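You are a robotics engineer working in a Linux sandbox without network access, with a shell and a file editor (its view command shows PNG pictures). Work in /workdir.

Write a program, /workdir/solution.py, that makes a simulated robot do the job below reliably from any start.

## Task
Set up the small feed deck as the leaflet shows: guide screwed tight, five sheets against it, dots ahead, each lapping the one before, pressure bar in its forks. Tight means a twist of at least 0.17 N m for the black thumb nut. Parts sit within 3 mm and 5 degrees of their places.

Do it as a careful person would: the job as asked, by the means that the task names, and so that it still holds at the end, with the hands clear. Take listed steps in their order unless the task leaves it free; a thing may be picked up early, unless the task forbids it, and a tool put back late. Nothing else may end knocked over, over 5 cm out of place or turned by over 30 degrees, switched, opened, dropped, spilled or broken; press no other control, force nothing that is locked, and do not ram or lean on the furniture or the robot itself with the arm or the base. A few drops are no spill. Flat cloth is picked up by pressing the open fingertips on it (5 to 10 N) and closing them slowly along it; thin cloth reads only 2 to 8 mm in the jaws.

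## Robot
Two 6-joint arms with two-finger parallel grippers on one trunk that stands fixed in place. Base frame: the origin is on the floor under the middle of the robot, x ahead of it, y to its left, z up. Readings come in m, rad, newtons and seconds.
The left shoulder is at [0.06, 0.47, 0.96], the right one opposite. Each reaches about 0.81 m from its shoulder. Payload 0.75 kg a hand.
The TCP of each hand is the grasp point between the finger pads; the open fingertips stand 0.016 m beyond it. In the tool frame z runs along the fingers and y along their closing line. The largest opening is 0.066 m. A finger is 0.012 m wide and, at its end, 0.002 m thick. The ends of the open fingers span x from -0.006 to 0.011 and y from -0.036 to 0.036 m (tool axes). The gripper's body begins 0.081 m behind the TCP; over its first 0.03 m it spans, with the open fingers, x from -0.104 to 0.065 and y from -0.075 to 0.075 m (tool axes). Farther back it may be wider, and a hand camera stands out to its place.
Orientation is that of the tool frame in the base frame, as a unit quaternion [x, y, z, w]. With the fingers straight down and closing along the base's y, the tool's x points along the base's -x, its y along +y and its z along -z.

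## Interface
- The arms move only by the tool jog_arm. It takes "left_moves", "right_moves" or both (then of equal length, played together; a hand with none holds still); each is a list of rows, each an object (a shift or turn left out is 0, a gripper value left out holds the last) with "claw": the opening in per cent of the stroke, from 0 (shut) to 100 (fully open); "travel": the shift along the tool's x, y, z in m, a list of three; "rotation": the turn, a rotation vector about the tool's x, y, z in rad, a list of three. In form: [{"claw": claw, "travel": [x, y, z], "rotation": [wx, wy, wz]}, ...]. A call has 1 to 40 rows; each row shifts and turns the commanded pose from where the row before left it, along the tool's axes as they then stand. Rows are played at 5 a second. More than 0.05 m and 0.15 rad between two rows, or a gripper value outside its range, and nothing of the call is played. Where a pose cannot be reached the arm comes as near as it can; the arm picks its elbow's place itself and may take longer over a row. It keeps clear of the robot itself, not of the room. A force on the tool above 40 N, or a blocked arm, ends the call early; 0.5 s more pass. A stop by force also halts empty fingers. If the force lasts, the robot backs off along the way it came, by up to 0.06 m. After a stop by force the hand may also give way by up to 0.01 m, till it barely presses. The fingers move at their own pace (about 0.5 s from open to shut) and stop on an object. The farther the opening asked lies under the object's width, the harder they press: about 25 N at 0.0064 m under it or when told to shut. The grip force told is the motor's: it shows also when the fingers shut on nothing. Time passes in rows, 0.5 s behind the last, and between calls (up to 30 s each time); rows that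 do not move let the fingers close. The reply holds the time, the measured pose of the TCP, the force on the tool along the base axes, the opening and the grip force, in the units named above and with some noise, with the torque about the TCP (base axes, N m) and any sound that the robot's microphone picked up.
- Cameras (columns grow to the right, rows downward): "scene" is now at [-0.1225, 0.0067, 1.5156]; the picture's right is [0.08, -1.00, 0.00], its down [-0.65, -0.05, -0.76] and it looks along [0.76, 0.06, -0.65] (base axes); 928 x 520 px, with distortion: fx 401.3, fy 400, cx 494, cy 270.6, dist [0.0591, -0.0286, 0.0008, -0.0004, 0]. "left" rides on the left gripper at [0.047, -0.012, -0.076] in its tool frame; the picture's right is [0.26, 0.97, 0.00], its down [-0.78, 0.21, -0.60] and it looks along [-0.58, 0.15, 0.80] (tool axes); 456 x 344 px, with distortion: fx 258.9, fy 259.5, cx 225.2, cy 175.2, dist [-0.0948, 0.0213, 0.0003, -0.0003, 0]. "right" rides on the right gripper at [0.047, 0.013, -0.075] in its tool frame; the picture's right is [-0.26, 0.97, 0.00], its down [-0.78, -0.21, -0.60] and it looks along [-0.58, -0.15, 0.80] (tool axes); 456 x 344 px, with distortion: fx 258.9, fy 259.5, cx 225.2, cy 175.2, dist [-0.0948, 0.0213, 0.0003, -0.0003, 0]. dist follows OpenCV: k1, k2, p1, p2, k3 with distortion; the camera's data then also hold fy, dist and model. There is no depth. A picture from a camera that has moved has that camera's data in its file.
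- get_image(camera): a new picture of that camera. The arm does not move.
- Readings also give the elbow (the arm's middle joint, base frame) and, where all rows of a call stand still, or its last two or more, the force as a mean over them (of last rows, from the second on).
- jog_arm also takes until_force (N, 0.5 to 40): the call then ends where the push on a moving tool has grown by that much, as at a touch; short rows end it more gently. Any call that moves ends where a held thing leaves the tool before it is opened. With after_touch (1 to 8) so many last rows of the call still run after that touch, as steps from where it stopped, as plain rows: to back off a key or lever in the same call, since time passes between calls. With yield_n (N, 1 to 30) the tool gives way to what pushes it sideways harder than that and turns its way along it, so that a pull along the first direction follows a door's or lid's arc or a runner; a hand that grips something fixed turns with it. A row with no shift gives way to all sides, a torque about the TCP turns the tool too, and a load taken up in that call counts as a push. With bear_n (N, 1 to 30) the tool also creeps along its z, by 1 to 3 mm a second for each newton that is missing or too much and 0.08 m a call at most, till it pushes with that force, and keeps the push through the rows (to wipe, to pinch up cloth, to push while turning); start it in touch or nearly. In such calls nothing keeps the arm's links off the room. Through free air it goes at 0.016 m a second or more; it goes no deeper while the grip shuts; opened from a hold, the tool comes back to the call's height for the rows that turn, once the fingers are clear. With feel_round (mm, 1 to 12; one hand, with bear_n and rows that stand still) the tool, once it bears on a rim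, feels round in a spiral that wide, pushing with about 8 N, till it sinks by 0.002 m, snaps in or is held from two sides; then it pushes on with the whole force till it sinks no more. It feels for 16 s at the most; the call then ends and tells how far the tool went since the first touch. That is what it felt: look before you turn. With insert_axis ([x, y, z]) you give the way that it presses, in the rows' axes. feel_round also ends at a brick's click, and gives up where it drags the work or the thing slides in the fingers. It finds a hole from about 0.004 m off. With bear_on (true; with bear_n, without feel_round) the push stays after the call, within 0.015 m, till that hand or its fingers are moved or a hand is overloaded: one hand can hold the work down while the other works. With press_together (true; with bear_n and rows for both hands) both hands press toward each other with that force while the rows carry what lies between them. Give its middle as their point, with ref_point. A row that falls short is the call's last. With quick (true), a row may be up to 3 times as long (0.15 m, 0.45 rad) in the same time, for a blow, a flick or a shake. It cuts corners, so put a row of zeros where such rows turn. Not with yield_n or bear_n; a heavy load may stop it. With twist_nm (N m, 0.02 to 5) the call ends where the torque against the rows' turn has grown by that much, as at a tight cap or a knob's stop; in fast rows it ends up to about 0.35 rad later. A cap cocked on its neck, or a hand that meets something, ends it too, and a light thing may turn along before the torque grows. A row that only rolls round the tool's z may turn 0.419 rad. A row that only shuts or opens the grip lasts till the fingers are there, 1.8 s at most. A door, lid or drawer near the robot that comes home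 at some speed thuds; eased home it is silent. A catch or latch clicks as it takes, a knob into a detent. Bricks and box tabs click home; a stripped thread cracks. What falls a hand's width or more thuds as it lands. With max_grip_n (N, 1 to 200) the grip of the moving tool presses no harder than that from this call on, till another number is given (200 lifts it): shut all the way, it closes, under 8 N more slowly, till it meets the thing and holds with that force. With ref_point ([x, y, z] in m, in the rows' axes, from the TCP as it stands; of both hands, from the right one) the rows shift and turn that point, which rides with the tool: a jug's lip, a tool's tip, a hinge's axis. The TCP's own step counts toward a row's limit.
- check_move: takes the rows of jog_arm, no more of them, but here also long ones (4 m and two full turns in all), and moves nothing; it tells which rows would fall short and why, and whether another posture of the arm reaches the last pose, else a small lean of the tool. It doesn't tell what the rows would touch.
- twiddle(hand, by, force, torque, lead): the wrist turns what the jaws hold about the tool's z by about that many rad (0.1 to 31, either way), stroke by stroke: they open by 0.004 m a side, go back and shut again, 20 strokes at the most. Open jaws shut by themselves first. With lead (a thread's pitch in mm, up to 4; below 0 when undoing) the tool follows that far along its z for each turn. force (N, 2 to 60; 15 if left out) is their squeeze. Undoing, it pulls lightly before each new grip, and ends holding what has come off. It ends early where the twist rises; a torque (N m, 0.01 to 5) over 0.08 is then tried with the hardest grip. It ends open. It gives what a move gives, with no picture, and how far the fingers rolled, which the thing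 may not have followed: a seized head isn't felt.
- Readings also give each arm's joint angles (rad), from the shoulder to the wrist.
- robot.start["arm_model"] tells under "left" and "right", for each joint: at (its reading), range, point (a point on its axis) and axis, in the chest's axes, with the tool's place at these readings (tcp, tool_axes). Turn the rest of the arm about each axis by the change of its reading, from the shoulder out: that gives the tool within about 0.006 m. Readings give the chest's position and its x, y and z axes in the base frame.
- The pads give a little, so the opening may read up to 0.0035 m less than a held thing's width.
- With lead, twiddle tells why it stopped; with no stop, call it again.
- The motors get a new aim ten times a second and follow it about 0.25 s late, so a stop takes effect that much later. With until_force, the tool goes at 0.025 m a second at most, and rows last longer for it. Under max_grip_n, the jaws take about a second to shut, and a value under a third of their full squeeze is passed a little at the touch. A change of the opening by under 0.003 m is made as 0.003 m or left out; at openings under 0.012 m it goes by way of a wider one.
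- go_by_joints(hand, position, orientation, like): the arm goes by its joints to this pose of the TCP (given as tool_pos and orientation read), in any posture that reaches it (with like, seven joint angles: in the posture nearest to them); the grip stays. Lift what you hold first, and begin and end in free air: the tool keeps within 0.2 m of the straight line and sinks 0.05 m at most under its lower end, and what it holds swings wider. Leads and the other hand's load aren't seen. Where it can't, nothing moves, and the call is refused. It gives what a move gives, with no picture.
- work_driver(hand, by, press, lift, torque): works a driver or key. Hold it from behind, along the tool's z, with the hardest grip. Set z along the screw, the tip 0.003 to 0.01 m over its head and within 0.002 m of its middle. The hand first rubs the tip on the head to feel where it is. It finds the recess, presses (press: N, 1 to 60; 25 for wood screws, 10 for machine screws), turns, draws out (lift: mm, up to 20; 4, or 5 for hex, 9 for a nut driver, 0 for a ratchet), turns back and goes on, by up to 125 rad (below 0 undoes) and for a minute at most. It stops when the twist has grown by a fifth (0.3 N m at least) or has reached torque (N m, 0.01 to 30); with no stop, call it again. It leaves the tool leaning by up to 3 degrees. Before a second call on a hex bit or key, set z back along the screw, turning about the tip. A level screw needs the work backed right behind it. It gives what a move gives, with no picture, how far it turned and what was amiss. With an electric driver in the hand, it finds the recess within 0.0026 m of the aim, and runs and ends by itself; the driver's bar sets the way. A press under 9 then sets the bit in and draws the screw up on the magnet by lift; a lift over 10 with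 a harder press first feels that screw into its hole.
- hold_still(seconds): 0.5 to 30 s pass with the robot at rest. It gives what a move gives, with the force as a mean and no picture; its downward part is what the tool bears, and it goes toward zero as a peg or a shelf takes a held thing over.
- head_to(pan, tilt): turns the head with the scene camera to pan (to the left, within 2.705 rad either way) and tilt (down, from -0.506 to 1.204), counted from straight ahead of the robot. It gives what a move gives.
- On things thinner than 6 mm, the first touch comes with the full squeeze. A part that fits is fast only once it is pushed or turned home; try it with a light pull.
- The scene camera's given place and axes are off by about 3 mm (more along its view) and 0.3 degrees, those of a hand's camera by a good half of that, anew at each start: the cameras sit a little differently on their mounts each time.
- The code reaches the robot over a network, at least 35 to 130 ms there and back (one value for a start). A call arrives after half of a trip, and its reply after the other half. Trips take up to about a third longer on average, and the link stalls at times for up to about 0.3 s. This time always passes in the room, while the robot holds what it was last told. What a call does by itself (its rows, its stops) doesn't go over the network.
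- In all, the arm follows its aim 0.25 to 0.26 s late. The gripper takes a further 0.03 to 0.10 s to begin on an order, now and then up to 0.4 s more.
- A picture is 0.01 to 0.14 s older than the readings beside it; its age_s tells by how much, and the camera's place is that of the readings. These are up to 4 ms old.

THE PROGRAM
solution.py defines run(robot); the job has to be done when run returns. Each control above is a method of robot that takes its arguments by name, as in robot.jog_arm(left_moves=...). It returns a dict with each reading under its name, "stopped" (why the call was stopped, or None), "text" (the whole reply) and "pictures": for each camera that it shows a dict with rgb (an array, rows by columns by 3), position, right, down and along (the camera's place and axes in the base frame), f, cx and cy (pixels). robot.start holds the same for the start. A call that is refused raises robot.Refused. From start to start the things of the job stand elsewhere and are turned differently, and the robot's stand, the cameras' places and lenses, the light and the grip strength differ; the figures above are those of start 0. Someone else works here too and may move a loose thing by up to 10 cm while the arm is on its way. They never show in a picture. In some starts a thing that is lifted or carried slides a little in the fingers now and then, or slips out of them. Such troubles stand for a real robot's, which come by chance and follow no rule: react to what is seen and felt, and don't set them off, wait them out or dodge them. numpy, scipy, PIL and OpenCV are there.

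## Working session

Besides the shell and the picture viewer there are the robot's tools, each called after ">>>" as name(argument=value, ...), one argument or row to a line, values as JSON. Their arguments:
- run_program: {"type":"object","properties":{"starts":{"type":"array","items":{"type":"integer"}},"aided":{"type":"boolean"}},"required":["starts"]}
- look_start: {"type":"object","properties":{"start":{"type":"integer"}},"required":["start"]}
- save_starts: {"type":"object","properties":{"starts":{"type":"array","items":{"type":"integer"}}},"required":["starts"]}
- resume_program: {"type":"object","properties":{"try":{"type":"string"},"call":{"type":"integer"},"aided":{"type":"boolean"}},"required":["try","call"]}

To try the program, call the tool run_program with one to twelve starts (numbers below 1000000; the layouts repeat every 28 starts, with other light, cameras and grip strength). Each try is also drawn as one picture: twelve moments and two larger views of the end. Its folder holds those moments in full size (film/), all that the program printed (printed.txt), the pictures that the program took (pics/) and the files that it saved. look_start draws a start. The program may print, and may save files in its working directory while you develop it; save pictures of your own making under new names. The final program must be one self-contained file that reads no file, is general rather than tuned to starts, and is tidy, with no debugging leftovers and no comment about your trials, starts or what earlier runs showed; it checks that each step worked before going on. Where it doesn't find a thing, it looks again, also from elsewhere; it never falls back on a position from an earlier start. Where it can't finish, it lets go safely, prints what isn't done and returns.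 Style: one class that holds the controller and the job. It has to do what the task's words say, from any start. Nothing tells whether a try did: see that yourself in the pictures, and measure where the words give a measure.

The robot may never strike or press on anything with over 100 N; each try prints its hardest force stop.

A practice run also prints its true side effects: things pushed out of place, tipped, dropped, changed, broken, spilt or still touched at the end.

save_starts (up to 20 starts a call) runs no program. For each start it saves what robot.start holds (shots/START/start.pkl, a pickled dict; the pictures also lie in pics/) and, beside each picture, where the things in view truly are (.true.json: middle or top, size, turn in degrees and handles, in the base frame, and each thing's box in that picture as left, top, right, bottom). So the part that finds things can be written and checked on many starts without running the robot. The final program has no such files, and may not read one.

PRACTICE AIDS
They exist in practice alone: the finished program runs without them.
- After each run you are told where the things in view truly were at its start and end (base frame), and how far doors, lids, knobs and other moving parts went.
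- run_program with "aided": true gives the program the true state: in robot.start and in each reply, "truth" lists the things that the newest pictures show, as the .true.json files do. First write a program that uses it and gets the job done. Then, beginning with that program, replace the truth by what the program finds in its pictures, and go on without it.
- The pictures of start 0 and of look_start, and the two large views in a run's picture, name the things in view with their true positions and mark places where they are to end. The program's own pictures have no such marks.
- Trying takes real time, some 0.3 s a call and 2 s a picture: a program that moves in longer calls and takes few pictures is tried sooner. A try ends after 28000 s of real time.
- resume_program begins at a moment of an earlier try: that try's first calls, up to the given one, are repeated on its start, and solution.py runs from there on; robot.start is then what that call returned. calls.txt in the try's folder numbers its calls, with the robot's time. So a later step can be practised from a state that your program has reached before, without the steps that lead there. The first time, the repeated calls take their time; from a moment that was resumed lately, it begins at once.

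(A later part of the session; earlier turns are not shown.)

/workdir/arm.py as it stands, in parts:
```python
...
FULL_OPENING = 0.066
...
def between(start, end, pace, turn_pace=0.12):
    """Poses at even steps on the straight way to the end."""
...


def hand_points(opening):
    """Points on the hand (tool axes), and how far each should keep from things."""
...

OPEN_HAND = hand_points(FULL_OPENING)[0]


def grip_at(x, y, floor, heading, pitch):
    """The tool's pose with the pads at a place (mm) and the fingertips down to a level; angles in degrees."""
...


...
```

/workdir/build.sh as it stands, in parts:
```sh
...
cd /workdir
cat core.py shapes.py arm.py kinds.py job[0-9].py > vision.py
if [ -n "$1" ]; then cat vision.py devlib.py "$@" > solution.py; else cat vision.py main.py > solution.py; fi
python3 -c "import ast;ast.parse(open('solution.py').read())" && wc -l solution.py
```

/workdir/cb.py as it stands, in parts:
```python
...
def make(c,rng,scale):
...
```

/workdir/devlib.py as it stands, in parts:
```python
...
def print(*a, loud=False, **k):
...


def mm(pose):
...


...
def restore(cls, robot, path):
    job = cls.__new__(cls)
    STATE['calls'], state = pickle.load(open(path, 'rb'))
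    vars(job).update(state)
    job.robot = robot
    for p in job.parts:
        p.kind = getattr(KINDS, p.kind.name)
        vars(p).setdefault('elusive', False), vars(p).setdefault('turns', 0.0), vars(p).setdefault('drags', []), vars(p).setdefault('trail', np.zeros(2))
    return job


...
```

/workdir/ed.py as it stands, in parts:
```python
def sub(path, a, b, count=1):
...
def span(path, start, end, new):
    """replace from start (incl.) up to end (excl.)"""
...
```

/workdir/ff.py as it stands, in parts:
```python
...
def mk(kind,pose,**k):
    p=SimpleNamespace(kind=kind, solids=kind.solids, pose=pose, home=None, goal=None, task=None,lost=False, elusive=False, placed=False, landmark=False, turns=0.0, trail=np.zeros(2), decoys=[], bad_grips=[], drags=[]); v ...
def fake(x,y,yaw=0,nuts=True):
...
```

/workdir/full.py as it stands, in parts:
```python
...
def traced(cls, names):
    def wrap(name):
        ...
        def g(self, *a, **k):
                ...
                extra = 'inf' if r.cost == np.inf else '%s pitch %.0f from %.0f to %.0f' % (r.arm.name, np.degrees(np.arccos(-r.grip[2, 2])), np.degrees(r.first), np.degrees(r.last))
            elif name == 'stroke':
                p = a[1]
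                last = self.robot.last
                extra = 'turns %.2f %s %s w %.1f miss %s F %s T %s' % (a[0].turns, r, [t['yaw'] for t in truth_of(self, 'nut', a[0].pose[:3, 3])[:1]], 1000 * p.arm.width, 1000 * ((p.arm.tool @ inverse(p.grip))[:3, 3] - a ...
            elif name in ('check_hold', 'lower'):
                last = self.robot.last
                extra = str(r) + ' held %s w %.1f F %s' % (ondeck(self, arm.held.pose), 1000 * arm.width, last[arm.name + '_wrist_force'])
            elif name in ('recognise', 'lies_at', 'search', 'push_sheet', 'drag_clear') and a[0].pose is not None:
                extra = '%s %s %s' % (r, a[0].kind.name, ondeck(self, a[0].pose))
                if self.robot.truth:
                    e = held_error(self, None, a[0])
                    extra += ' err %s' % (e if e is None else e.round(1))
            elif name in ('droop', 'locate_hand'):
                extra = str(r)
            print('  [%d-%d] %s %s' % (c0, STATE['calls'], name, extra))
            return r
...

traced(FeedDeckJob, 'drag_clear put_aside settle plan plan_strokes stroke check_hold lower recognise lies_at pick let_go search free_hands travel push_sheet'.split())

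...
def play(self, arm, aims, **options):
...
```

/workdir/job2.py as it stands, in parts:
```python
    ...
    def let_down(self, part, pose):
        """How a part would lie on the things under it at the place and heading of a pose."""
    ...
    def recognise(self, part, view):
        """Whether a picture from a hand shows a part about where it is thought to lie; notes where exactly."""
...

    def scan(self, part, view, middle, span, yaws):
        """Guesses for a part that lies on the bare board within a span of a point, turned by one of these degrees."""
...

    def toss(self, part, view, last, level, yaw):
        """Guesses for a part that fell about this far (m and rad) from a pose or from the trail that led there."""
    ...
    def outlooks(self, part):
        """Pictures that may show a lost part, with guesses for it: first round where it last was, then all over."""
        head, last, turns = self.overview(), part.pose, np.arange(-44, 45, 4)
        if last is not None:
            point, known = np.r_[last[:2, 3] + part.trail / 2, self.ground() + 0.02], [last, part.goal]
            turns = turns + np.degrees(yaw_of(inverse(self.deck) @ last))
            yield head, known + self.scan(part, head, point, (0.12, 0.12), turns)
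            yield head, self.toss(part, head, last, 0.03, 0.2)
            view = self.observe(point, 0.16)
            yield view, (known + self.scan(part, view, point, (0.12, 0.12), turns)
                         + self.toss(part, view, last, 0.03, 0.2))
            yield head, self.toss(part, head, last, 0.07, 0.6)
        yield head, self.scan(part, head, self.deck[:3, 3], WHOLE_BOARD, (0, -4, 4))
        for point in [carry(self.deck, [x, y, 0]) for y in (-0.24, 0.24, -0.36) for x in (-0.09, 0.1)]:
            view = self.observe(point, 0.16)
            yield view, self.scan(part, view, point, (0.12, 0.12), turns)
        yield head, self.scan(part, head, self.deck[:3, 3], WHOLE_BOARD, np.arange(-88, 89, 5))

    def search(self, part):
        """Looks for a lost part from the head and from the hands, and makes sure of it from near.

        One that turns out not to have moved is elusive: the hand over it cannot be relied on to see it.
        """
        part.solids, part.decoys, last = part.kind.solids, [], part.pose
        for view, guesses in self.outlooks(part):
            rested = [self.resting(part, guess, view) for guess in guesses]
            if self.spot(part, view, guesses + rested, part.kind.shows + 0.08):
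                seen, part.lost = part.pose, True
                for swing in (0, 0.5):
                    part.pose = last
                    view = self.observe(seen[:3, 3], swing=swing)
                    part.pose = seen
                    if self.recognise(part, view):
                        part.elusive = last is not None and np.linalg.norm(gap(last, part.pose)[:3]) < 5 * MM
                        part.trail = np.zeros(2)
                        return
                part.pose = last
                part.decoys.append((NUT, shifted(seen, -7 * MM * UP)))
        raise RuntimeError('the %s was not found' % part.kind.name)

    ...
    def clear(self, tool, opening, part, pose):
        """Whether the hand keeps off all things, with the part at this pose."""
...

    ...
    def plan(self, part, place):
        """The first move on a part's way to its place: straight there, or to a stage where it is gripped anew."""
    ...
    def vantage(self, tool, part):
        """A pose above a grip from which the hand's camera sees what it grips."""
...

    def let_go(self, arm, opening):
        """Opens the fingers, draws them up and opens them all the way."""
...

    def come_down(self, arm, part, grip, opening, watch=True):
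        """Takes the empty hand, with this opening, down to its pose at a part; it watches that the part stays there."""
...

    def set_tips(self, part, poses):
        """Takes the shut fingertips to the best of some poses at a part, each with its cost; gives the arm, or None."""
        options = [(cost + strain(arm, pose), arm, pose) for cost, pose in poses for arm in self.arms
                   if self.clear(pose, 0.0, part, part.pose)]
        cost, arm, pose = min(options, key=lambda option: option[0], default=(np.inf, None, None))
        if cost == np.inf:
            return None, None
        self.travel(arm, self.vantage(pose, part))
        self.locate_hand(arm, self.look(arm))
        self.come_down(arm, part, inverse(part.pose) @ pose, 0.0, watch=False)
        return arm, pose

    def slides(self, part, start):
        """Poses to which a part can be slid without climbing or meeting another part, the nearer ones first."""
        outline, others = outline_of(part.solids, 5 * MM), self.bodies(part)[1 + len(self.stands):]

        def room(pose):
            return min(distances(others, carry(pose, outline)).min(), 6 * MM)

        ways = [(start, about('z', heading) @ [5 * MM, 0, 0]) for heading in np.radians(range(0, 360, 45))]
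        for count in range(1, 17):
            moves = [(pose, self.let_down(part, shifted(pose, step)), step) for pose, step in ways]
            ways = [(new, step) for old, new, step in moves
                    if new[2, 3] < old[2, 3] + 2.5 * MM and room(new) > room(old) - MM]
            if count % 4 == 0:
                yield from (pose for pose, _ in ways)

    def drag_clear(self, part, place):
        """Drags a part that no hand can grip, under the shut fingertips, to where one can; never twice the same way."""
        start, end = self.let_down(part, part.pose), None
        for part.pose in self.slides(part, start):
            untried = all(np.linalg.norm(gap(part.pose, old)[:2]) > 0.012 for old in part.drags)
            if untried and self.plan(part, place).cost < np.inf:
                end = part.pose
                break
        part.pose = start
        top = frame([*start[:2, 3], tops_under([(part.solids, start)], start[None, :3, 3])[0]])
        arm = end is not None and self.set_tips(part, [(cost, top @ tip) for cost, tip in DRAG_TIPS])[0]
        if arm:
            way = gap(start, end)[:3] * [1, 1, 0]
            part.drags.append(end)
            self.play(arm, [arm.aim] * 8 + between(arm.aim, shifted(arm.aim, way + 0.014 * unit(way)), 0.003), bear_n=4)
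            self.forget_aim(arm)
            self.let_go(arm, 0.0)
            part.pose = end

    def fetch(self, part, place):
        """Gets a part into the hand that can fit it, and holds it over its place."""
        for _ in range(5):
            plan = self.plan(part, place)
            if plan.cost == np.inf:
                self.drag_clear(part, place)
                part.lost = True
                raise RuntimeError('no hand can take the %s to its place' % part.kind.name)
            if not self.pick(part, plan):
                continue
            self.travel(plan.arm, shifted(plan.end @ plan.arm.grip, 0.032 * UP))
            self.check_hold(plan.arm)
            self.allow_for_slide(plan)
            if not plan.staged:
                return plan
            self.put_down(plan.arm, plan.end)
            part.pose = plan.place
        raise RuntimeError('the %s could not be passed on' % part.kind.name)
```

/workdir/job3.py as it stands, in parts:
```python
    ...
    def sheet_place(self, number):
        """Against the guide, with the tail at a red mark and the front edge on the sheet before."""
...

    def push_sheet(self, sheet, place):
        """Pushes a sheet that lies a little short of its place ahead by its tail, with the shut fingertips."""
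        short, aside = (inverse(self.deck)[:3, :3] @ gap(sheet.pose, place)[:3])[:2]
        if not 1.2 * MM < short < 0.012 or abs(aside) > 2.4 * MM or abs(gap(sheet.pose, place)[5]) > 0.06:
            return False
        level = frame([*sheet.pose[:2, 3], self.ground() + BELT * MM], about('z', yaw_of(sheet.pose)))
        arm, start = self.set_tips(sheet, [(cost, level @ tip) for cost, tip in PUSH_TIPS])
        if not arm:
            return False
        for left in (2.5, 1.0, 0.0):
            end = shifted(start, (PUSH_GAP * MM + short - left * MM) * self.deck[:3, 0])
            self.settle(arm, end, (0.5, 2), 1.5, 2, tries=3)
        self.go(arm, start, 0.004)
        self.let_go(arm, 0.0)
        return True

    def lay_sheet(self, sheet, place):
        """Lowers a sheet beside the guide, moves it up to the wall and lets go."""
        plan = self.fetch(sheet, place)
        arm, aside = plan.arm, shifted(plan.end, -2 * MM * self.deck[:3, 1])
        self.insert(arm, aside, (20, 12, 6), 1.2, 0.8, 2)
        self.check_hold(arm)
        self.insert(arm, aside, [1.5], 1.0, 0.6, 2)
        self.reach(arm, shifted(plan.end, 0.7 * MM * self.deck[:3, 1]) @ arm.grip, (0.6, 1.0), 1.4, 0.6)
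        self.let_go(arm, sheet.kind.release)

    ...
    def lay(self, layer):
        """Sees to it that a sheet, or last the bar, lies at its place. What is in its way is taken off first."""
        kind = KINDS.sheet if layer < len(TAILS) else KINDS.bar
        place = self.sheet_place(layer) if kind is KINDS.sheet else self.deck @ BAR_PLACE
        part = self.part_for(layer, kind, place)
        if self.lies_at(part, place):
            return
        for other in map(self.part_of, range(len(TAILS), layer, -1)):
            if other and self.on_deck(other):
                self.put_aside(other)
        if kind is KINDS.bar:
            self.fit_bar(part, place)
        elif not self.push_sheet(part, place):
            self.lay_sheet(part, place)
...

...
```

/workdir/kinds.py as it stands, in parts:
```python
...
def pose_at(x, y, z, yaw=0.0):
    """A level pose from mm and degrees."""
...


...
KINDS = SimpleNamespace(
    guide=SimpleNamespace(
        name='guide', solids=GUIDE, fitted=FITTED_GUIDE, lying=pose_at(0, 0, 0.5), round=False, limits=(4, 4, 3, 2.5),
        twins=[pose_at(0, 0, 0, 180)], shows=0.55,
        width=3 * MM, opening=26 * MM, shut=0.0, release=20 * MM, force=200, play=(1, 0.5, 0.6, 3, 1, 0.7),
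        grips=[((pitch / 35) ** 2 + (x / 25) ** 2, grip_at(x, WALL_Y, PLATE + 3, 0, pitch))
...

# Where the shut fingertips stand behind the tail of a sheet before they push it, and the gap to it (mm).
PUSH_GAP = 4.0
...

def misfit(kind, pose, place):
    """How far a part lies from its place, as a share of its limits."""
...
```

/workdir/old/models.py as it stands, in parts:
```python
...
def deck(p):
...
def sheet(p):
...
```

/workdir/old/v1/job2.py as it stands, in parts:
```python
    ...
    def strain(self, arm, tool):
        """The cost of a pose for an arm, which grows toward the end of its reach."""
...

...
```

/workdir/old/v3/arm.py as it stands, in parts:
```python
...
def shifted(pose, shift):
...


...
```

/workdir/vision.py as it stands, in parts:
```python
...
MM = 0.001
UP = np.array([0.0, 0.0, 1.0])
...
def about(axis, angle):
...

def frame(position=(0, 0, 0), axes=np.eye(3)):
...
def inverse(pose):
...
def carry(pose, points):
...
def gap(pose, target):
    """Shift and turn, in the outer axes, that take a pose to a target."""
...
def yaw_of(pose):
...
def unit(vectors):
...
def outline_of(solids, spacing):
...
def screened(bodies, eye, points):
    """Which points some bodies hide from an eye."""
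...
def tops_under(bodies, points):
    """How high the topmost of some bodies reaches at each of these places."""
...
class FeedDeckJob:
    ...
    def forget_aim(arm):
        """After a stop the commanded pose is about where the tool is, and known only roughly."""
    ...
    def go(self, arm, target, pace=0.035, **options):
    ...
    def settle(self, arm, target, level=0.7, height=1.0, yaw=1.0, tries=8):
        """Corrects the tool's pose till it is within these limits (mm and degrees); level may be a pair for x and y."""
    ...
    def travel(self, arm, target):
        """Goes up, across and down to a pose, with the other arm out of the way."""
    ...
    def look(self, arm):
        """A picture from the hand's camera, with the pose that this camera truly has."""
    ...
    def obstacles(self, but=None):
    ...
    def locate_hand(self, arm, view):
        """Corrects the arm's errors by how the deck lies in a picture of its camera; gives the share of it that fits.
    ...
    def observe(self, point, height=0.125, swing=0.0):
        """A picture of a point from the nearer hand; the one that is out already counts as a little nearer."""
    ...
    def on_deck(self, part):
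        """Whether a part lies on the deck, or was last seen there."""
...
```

```bash
cd /workdir && python3 - <<'EOF'
from ed import *
span('kinds.py',"# Where the shut fingertips stand behind","def misfit",'''# How the shut fingertips may stand at the edge of a part that they push along x: the origin is on its top, and they
# reach down by some mm. And how they may stand over the top of a part that they drag.
PUSH_GAP = 4 * MM
PUSH_TIPS = [((pitch / 30) ** 2 + abs(np.cos(np.radians(heading))) + 4 * shallow, grip_at(0, 0, floor, heading, pitch))
             for heading in range(-180, 180, 30) for pitch in (0, 14, 26, 36, 45, 53)
             for shallow, floor in enumerate((-4.6, -3.0, -1.6))]
DRAG_TIPS = [((pitch / 30) ** 2, grip_at(0, 0, 5, heading, pitch))
             for heading in (0, 45, -45, 90, -90) for pitch in (0, 15, 30, 42, -15)]


''')
sub('arm.py','''OPEN_HAND = hand_points(FULL_OPENING)[0]
''','''OPEN_HAND = hand_points(FULL_OPENING)[0]
SHUT_TIPS = np.array([(x, side * (2 + 0.34 * up), 16 - up) for up in np.arange(0, 12, 0.5) for side in (-1, 1)
                      for x in np.linspace(-5 - 0.15 * up, 9 + 0.22 * up, 21)]) * MM
''')
span('job2.py',"    def set_tips(","    def slides(",'''    def set_tips(self, part, poses, way):
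        """Takes the shut fingertips to the best of some priced poses from which they can go this way with a part.

        Gives the arm and the pose, or None for both.
        """
        options = [(cost + strain(arm, pose) + strain(arm, shifted(pose, way)), arm, pose)
                   for cost, pose in poses for arm in self.arms]
        for cost, arm, pose in sorted(options, key=lambda option: option[0]):
            if cost < np.inf and all(self.clear(shifted(pose, share * way), 0.0, part, shifted(part.pose, share * way))
                                     for share in (0, 0.25, 0.5, 0.75, 1)):
                self.travel(arm, self.vantage(pose, part))
                self.locate_hand(arm, self.look(arm))
                self.come_down(arm, part, inverse(part.pose) @ pose, 0.0, watch=False)
                return arm, pose
        return None, None

    @staticmethod
    def tips_behind(part, way):
        """Priced poses of the shut fingertips just off the edge by which a part is pushed this way."""
        line, poses = frame(part.pose[:3, 3], about('z', np.arctan2(way[1], way[0]))), []
        outline = carry(inverse(line) @ part.pose, outline_of(part.solids, MM))
        for aside in (0, 0.018, -0.018):
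            points = outline[np.abs(outline[:, 1] - aside) < 3 * MM]
            if len(points):
                rear = points[:, 0].min()
                edge = np.array([rear - PUSH_GAP, aside, points[points[:, 0] < rear + 1.5 * MM, 2].max()])
                for cost, tip in PUSH_TIPS:
                    low = carry(tip, SHUT_TIPS)
                    low = low[low[:, 2] < 0]
                    front = low[:, 0].max(), low[low[:, 0] > low[:, 0].max() - 0.5 * MM, 1].mean(), 0
                    poses.append((cost + 150 * abs(aside), line @ shifted(tip, edge - front)))
        return poses

    def shove(self, part, way):
        """Pushes a part by a level shift, with the shut fingertips at its edge; tells whether a hand got there."""
        length = np.linalg.norm(way) + PUSH_GAP
        arm, start = self.set_tips(part, self.tips_behind(part, way), length * unit(way))
        if arm:
            for gone in np.r_[np.arange(length - 6 * MM, 3 * MM, -6 * MM)[::-1], length - 2.5 * MM, length - MM]:
                self.settle(arm, shifted(start, gone * unit(way)), 1.0, 0.8, 2, tries=3)
            self.settle(arm, shifted(start, length * unit(way)), 0.6, 1.2, 2, tries=2)
            self.go(arm, shifted(arm.tool, -3 * MM * unit(way)))
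            self.let_go(arm, 0.0)
            part.pose = self.let_down(part, shifted(part.pose, way))
        return bool(arm)

    def drag(self, part, way):
        """Drags a part by a level shift under the shut fingertips; tells whether a hand got there."""
        top = frame([*part.pose[:2, 3], tops_under([(part.solids, part.pose)], part.pose[None, :3, 3])[0]])
        arm = self.set_tips(part, [(cost, top @ tip) for cost, tip in DRAG_TIPS], way + 0.01 * unit(way))[0]
        if arm:
            path = [arm.aim] * 8 + between(arm.aim, shifted(arm.aim, way + 0.01 * unit(way)), 0.003)
            self.play(arm, path, bear_n=4, insert_axis=(-UP @ arm.tool[:3, :3]).tolist())
            self.forget_aim(arm)
            self.let_go(arm, 0.0)
            part.pose = self.let_down(part, shifted(part.pose, way))
        return bool(arm)

''')
sub('job2.py',"""        ways = [(start, about('z', heading) @ [5 * MM, 0, 0]) for heading in np.radians(range(0, 360, 45))]
""","""        headings = yaw_of(start) + np.radians([0, 90, 180, 270, 45, 135, 225, 315])
        ways = [(start, about('z', heading) @ [5 * MM, 0, 0]) for heading in headings]
""")
span('job2.py',"    def drag_clear(","    def fetch(",'''    def work_free(self, part, place):
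        """Slides a part that no hand can grip to where one can; never twice the same way.

        On the deck it has to be pushed, since the belts hold it faster than fingertips on its top do.
        """
        start = self.let_down(part, part.pose)
        for end in list(self.slides(part, start)):
            part.pose, way = end, gap(start, end)[:3] * [1, 1, 0]
            untried = all(np.linalg.norm(gap(end, old)[:2]) > 0.012 for old in part.slides)
            useful, part.pose = untried and self.plan(part, place).cost < np.inf, start
            if useful and (self.shove(part, way) or not self.on_deck(part) and self.drag(part, way)):
                part.slides.append(end)
                return

''')
sub('job2.py',"self.drag_clear(part, place)","self.work_free(part, place)")
sub('job2.py',"bad_grips=[], drags=[])","bad_grips=[], slides=[])")
span('job3.py',"    def push_sheet(","    def lay_sheet(",'''    def mending_ways(self, sheet, place):
        """Shifts that would mend a sheet which lies near its place: up to the wall, then ahead or back.

        One that is propped up by its front edge is drawn back farther; none is pushed into the tail of another.
        """
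        miss = gap(sheet.pose, place)
        (short, aside), propped = miss[:3] @ self.deck[:3, :2], np.linalg.norm(miss[3:5]) > 0.06
        room = 2 * MM if propped else 8 * MM if sheet.task else 0.05
        if not -0.03 < short < room or abs(aside) > 0.03 or abs(miss[5]) > 0.17 or abs(sheet.pose[2, 0]) > 0.04:
            return []
        ways = [max(aside + 1.2 * MM, 2 * MM) * self.deck[:3, 1]] if aside > 1.6 * MM or abs(miss[5]) > 0.045 else []
        return ways + [(short - 4 * MM * propped) * self.deck[:3, 0]] * bool(propped or abs(short) > 1.2 * MM)

    def nudge(self, sheet, place):
        """Pushes a sheet toward its place, with a look after each push; tells whether there was any to make."""
        pushes = 0
        while pushes < 4 and any(self.shove(sheet, way) for way in self.mending_ways(sheet, place)):
            pushes += 1
            if not self.recognise(sheet, self.observe(sheet.pose[:3, 3])):
                raise RuntimeError('the sheet is not where it was pushed')
        return pushes > 0

''')
sub('job3.py',"elif not self.push_sheet(part, place):","elif self.setbacks % 3 == 2 or not self.nudge(part, place):")
# search
sub('job2.py','''            yield head, known + self.scan(part, head, point, (0.12, 0.12), turns)
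            yield head, self.toss(part, head, last, 0.03, 0.2)
            view = self.observe(point, 0.16)
            yield view, (known + self.scan(part, view, point, (0.12, 0.12), turns)
                         + self.toss(part, view, last, 0.03, 0.2))
''','''            for near in (False, True):
                view = self.observe(point, 0.16) if near else head
                yield view, (known + self.scan(part, view, point, (0.12, 0.12), turns)
                             + self.toss(part, view, last, 0.03, 0.2))
''')
sub('job2.py',"                    if self.recognise(part, view):\n                        part.elusive","                    if self.recognise(part, view) and self.lies_open(part, view):\n                        part.elusive")
sub('job2.py',"""                part.pose = last
                part.decoys""","""                part.pose, part.lost = last, True
                part.decoys""")
sub('job2.py',"    def search(self, part):",'''    def lies_open(self, part, view):
        """Whether other things leave most of a part in view; a few edges that peep out prove nothing."""
        outline = carry(shifted(part.pose, 2 * MM * UP), outline_of(part.solids, 5 * MM))
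        return screened(self.obstacles(part), view.pose[:3, 3], outline).mean() < 0.4

    def search(self, part):''')
sub('job2.py',"""                seen, part.lost = part.pose, True
                for swing in (0, 0.5):
                    part.pose = last
""","""                seen = part.pose
                for swing in (0, 0.5):
                    part.pose, part.lost = last, True
""")
sub('full.py',"'drag_clear put_aside","'work_free shove drag put_aside"); sub('full.py'," travel push_sheet'"," travel nudge'")
sub('full.py',"'push_sheet', 'drag_clear')","'nudge', 'work_free', 'shove', 'drag')")
sub('devlib.py',"setdefault('drags', [])","setdefault('slides', [])")
sub('ff.py',"drags=[]","slides=[]"); sub('rp2.py',"drags=[]","slides=[]")
EOF
./build.sh && cat > t7.py <<'EOF'
from ff import *
import time
def best(job,s,way):
    length=np.linalg.norm(way)+PUSH_GAP; w=length*unit(way); P=job.tips_behind(s,way)
    O=[(c+strain(a,p)+strain(a,shifted(p,w)),a.name,i,p) for i,(c,p) in enumerate(P) for a in job.arms]
    for c,a,i,p in sorted(O,key=lambda o:o[0]):
        if c<np.inf and all(job.clear(shifted(p,k*w),0,s,shifted(s.pose,k*w)) for k in (0,.25,.5,.75,1)):
            j=i%216
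            return '%.0f%s(a%d h%d p%d d%d)'%(c,a[0],i//216,-180+30*(j//18),(0,14,26,36,45,53)[j//3%6],j%3)
    return '-'
for d in [(575,-100),(527,-50),(493,52),(380,0)]:
  for layer in (0,1):
    job=fake(*d); s=mk(KINDS.sheet,None,task=layer); 
    if layer: job.parts.append(mk(KINDS.sheet,job.sheet_place(0)))
    job.parts.append(s); place=job.sheet_place(layer)
    for dx,dy,dyaw in ((-30,-5,4),(-14,0,3),(-4,-2,0),(0,-2.4,0),(3,0,0),(8,0,0),(15,-1,0)):
        s.pose=job.let_down(s,job.deck@pose_at(100.3-45*layer+dx,-29.8+dy,50,-90+dyaw)); t=time.time()
        print(d,layer,(dx,dy,dyaw),[(str((w[:2]*1000).round(1)),best(job,s,w)) for w in job.mending_ways(s,place)],'%.1f'%(time.time()-t))
EOF
python3 t7.py
```

```text
1954 solution.py
(575, -100) 0 (-30, -5, 4) [('[-0.   6.2]', '1r(a0 h-90 p26 d0)'), ('[30.  0.]', '2r(a0 h60 p36 d0)')] 0.3
(575, -100) 0 (-14, 0, 3) [('[-0.  2.]', '1r(a0 h-60 p26 d0)'), ('[14.  0.]', '2r(a0 h60 p36 d0)')] 0.3
(575, -100) 0 (-4, -2, 0) [('[-0.   3.2]', '4r(a1 h-90 p26 d0)'), ('[4. 0.]', '2r(a0 h60 p36 d0)')] 0.3
(575, -100) 0 (0, -2.4, 0) [('[-0.   3.6]', '4r(a1 h-60 p26 d0)')] 0.2
(575, -100) 0 (3, 0, 0) [('[-3. -0.]', '-')] 0.1
(575, -100) 0 (8, 0, 0) [('[-12.  -0.]', '15r(a1 h-150 p45 d2)')] 0.1
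(575, -100) 0 (15, -1, 0) [('[-19.  -0.]', '15r(a1 h-150 p45 d2)')] 0.1
(575, -100) 1 (-30, -5, 4) [] 0.0
(575, -100) 1 (-14, 0, 3) [] 0.0
(575, -100) 1 (-4, -2, 0) [('[-0.   3.2]', '1r(a0 h-60 p14 d0)'), ('[4. 0.]', '1r(a0 h60 p26 d0)')] 0.4
(575, -100) 1 (0, -2.4, 0) [('[-0.   3.6]', '1r(a0 h-90 p26 d0)')] 0.2
(575, -100) 1 (3, 0, 0) [('[-3. -0.]', '11r(a0 h-150 p36 d2)')] 0.3
(575, -100) 1 (8, 0, 0) [('[-8. -0.]', '7r(a0 h-150 p36 d1)')] 0.1
(575, -100) 1 (15, -1, 0) [('[-15.  -0.]', '11r(a0 h-150 p36 d2)')] 0.2
(527, -50) 0 (-30, -5, 4) [('[-0.   6.2]', '1r(a0 h-60 p14 d0)'), ('[30.  0.]', '1r(a0 h60 p26 d0)')] 0.4
(527, -50) 0 (-14, 0, 3) [('[-0.  2.]', '1r(a0 h-60 p14 d0)'), ('[14.  0.]', '2r(a0 h60 p26 d0)')] 0.4
(527, -50) 0 (-4, -2, 0) [('[-0.   3.2]', '3r(a1 h-90 p26 d0)'), ('[4. 0.]', '2r(a0 h60 p26 d0)')] 0.4
(527, -50) 0 (0, -2.4, 0) [('[-0.   3.6]', '4r(a1 h-60 p14 d0)')] 0.2
(527, -50) 0 (3, 0, 0) [('[-3. -0.]', '-')] 0.2
(527, -50) 0 (8, 0, 0) [('[-12.  -0.]', '11r(a0 h-150 p45 d2)')] 0.2
(527, -50) 0 (15, -1, 0) [('[-19.  -0.]', '8r(a0 h-150 p45 d1)')] 0.1
(527, -50) 1 (-30, -5, 4) [] 0.0
(527, -50) 1 (-14, 0, 3) [] 0.0
(527, -50) 1 (-4, -2, 0) [('[-0.   3.2]', '0r(a0 h-90 p14 d0)'), ('[4. 0.]', '1r(a0 h60 p14 d0)')] 0.5
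(527, -50) 1 (0, -2.4, 0) [('[-0.   3.6]', '0r(a0 h-90 p14 d0)')] 0.2
(527, -50) 1 (3, 0, 0) [('[-3. -0.]', '10r(a0 h-120 p36 d2)')] 0.3
(527, -50) 1 (8, 0, 0) [('[-8. -0.]', '6r(a0 h-150 p36 d1)')] 0.2
(527, -50) 1 (15, -1, 0) [('[-15.  -0.]', '10r(a0 h-150 p36 d2)')] 0.3
(493, 52) 0 (-30, -5, 4) [('[-0.   6.2]', '1r(a0 h-60 p26 d0)'), ('[30.  0.]', '2l(a0 h-60 p36 d0)')] 0.5
(493, 52) 0 (-14, 0, 3) [('[-0.  2.]', '1r(a0 h-60 p26 d0)'), ('[14.  0.]', '2l(a0 h-60 p36 d0)')] 0.4
(493, 52) 0 (-4, -2, 0) [('[-0.   3.2]', '4r(a1 h-60 p26 d0)'), ('[4. 0.]', '2l(a0 h-60 p36 d0)')] 0.4
(493, 52) 0 (0, -2.4, 0) [('[-0.   3.6]', '4r(a1 h-60 p26 d0)')] 0.2
(493, 52) 0 (3, 0, 0) [('[-3. -0.]', '-')] 0.2
(493, 52) 0 (8, 0, 0) [('[-12.  -0.]', '12l(a0 h150 p45 d2)')] 0.2
(493, 52) 0 (15, -1, 0) [('[-19.  -0.]', '8l(a0 h150 p45 d1)')] 0.1
(493, 52) 1 (-30, -5, 4) [] 0.0
(493, 52) 1 (-14, 0, 3) [] 0.0
(493, 52) 1 (-4, -2, 0) [('[-0.   3.2]', '1r(a0 h-90 p26 d0)'), ('[4. 0.]', '1l(a0 h-60 p26 d0)')] 0.5
(493, 52) 1 (0, -2.4, 0) [('[-0.   3.6]', '1r(a0 h-90 p26 d0)')] 0.2
(493, 52) 1 (3, 0, 0) [('[-3. -0.]', '10l(a0 h120 p36 d2)')] 0.3
(493, 52) 1 (8, 0, 0) [('[-8. -0.]', '7l(a0 h150 p36 d1)')] 0.2
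(493, 52) 1 (15, -1, 0) [('[-15.  -0.]', '11l(a0 h150 p36 d2)')] 0.3
(380, 0) 0 (-30, -5, 4) [('[-0.   6.2]', '0r(a0 h-90 p0 d0)'), ('[30.  0.]', '0r(a0 h90 p14 d0)')] 0.7
(380, 0) 0 (-14, 0, 3) [('[-0.  2.]', '1r(a0 h-60 p14 d0)'), ('[14.  0.]', '0r(a0 h90 p14 d0)')] 0.7
(380, 0) 0 (-4, -2, 0) [('[-0.   3.2]', '3r(a1 h-90 p0 d0)'), ('[4. 0.]', '0r(a0 h90 p14 d0)')] 0.8
(380, 0) 0 (0, -2.4, 0) [('[-0.   3.6]', '3r(a1 h-60 p14 d0)')] 0.4
(380, 0) 0 (3, 0, 0) [('[-3. -0.]', '-')] 0.9
(380, 0) 0 (8, 0, 0) [('[-12.  -0.]', '9r(a0 h-90 p26 d2)')] 1.0
(380, 0) 0 (15, -1, 0) [('[-19.  -0.]', '5r(a0 h-120 p26 d1)')] 0.6
(380, 0) 1 (-30, -5, 4) [] 0.0
(380, 0) 1 (-14, 0, 3) [] 0.0
(380, 0) 1 (-4, -2, 0) [('[-0.   3.2]', '0r(a0 h-90 p0 d0)'), ('[4. 0.]', '0r(a0 h90 p0 d0)')] 0.8
(380, 0) 1 (0, -2.4, 0) [('[-0.   3.6]', '0r(a0 h-90 p0 d0)')] 0.3
(380, 0) 1 (3, 0, 0) [('[-3. -0.]', '8r(a0 h-90 p14 d2)')] 0.8
(380, 0) 1 (8, 0, 0) [('[-8. -0.]', '4r(a0 h-90 p14 d1)')] 0.5
(380, 0) 1 (15, -1, 0) [('[-15.  -0.]', '9r(a0 h-90 p14 d2)')] 0.8
```

```bash
cd /workdir && ls && wc -l core.py shapes.py arm.py kinds.py job1.py job2.py job3.py main.py solution.py && cat build.sh
```

```text
a1.py
a2.py
al.py
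arm.py
base.py
bias.py
build.sh
callof.py
cb.pkl
cb.py
cb1.py
ch.py
chk.py
cm.py
core.py
dbg.py
devlib.py
e1.py
e10.py
e11.py
e12.py
e13.py
e14.py
e15.py
e16.py
e17.py
e18.py
e19.py
e2.py
e20.py
e21.py
e22.py
e23.py
e24.py
e25.py
e26.py
e27.py
e28.py
e29.py
e3.py
e30.py
e31.py
e32.py
e33.py
e4.py
e5.py
e6.py
e7.py
e8.py
e9.py
ed.py
ends.txt
fa.py
ff.py
fs.py
full.py
g1.py
g2.py
gf.py
hs.py
job1.py
job2.py
job3.py
kinds.py
land.py
land2.py
lg.py
main.py
mont.py
n1.py
nts.py
old
p1.py
p2.py
p3.py
p4.py
p5.py
pics
r163.py
r169.py
rp.py
rp2.py
runs
sb.py
sh.py
shapes.py
shots
show.py
sl.py
sl2.py
solution.py
start0
sv.py
t1.py
t2.py
t3.py
t4.py
t5.py
t6.py
t7.py
top.py
tr.sh
truth.py
tw.pkl
tw.py
unused.py
v
vision.py
wrap.py
zoom.py
   455 core.py
    66 shapes.py
   136 arm.py
    87 kinds.py
   403 job1.py
   514 job2.py
   289 job3.py
     4 main.py
  1954 solution.py
  3908 total
#!/bin/sh
# usage: build.sh exp.py  (dev build)   |   build.sh (final build)
cd /workdir
cat core.py shapes.py arm.py kinds.py job[0-9].py > vision.py
if [ -n "$1" ]; then cat vision.py devlib.py "$@" > solution.py; else cat vision.py main.py > solution.py; fi
python3 -c "import ast;ast.parse(open('solution.py').read())" && wc -l solution.py
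```

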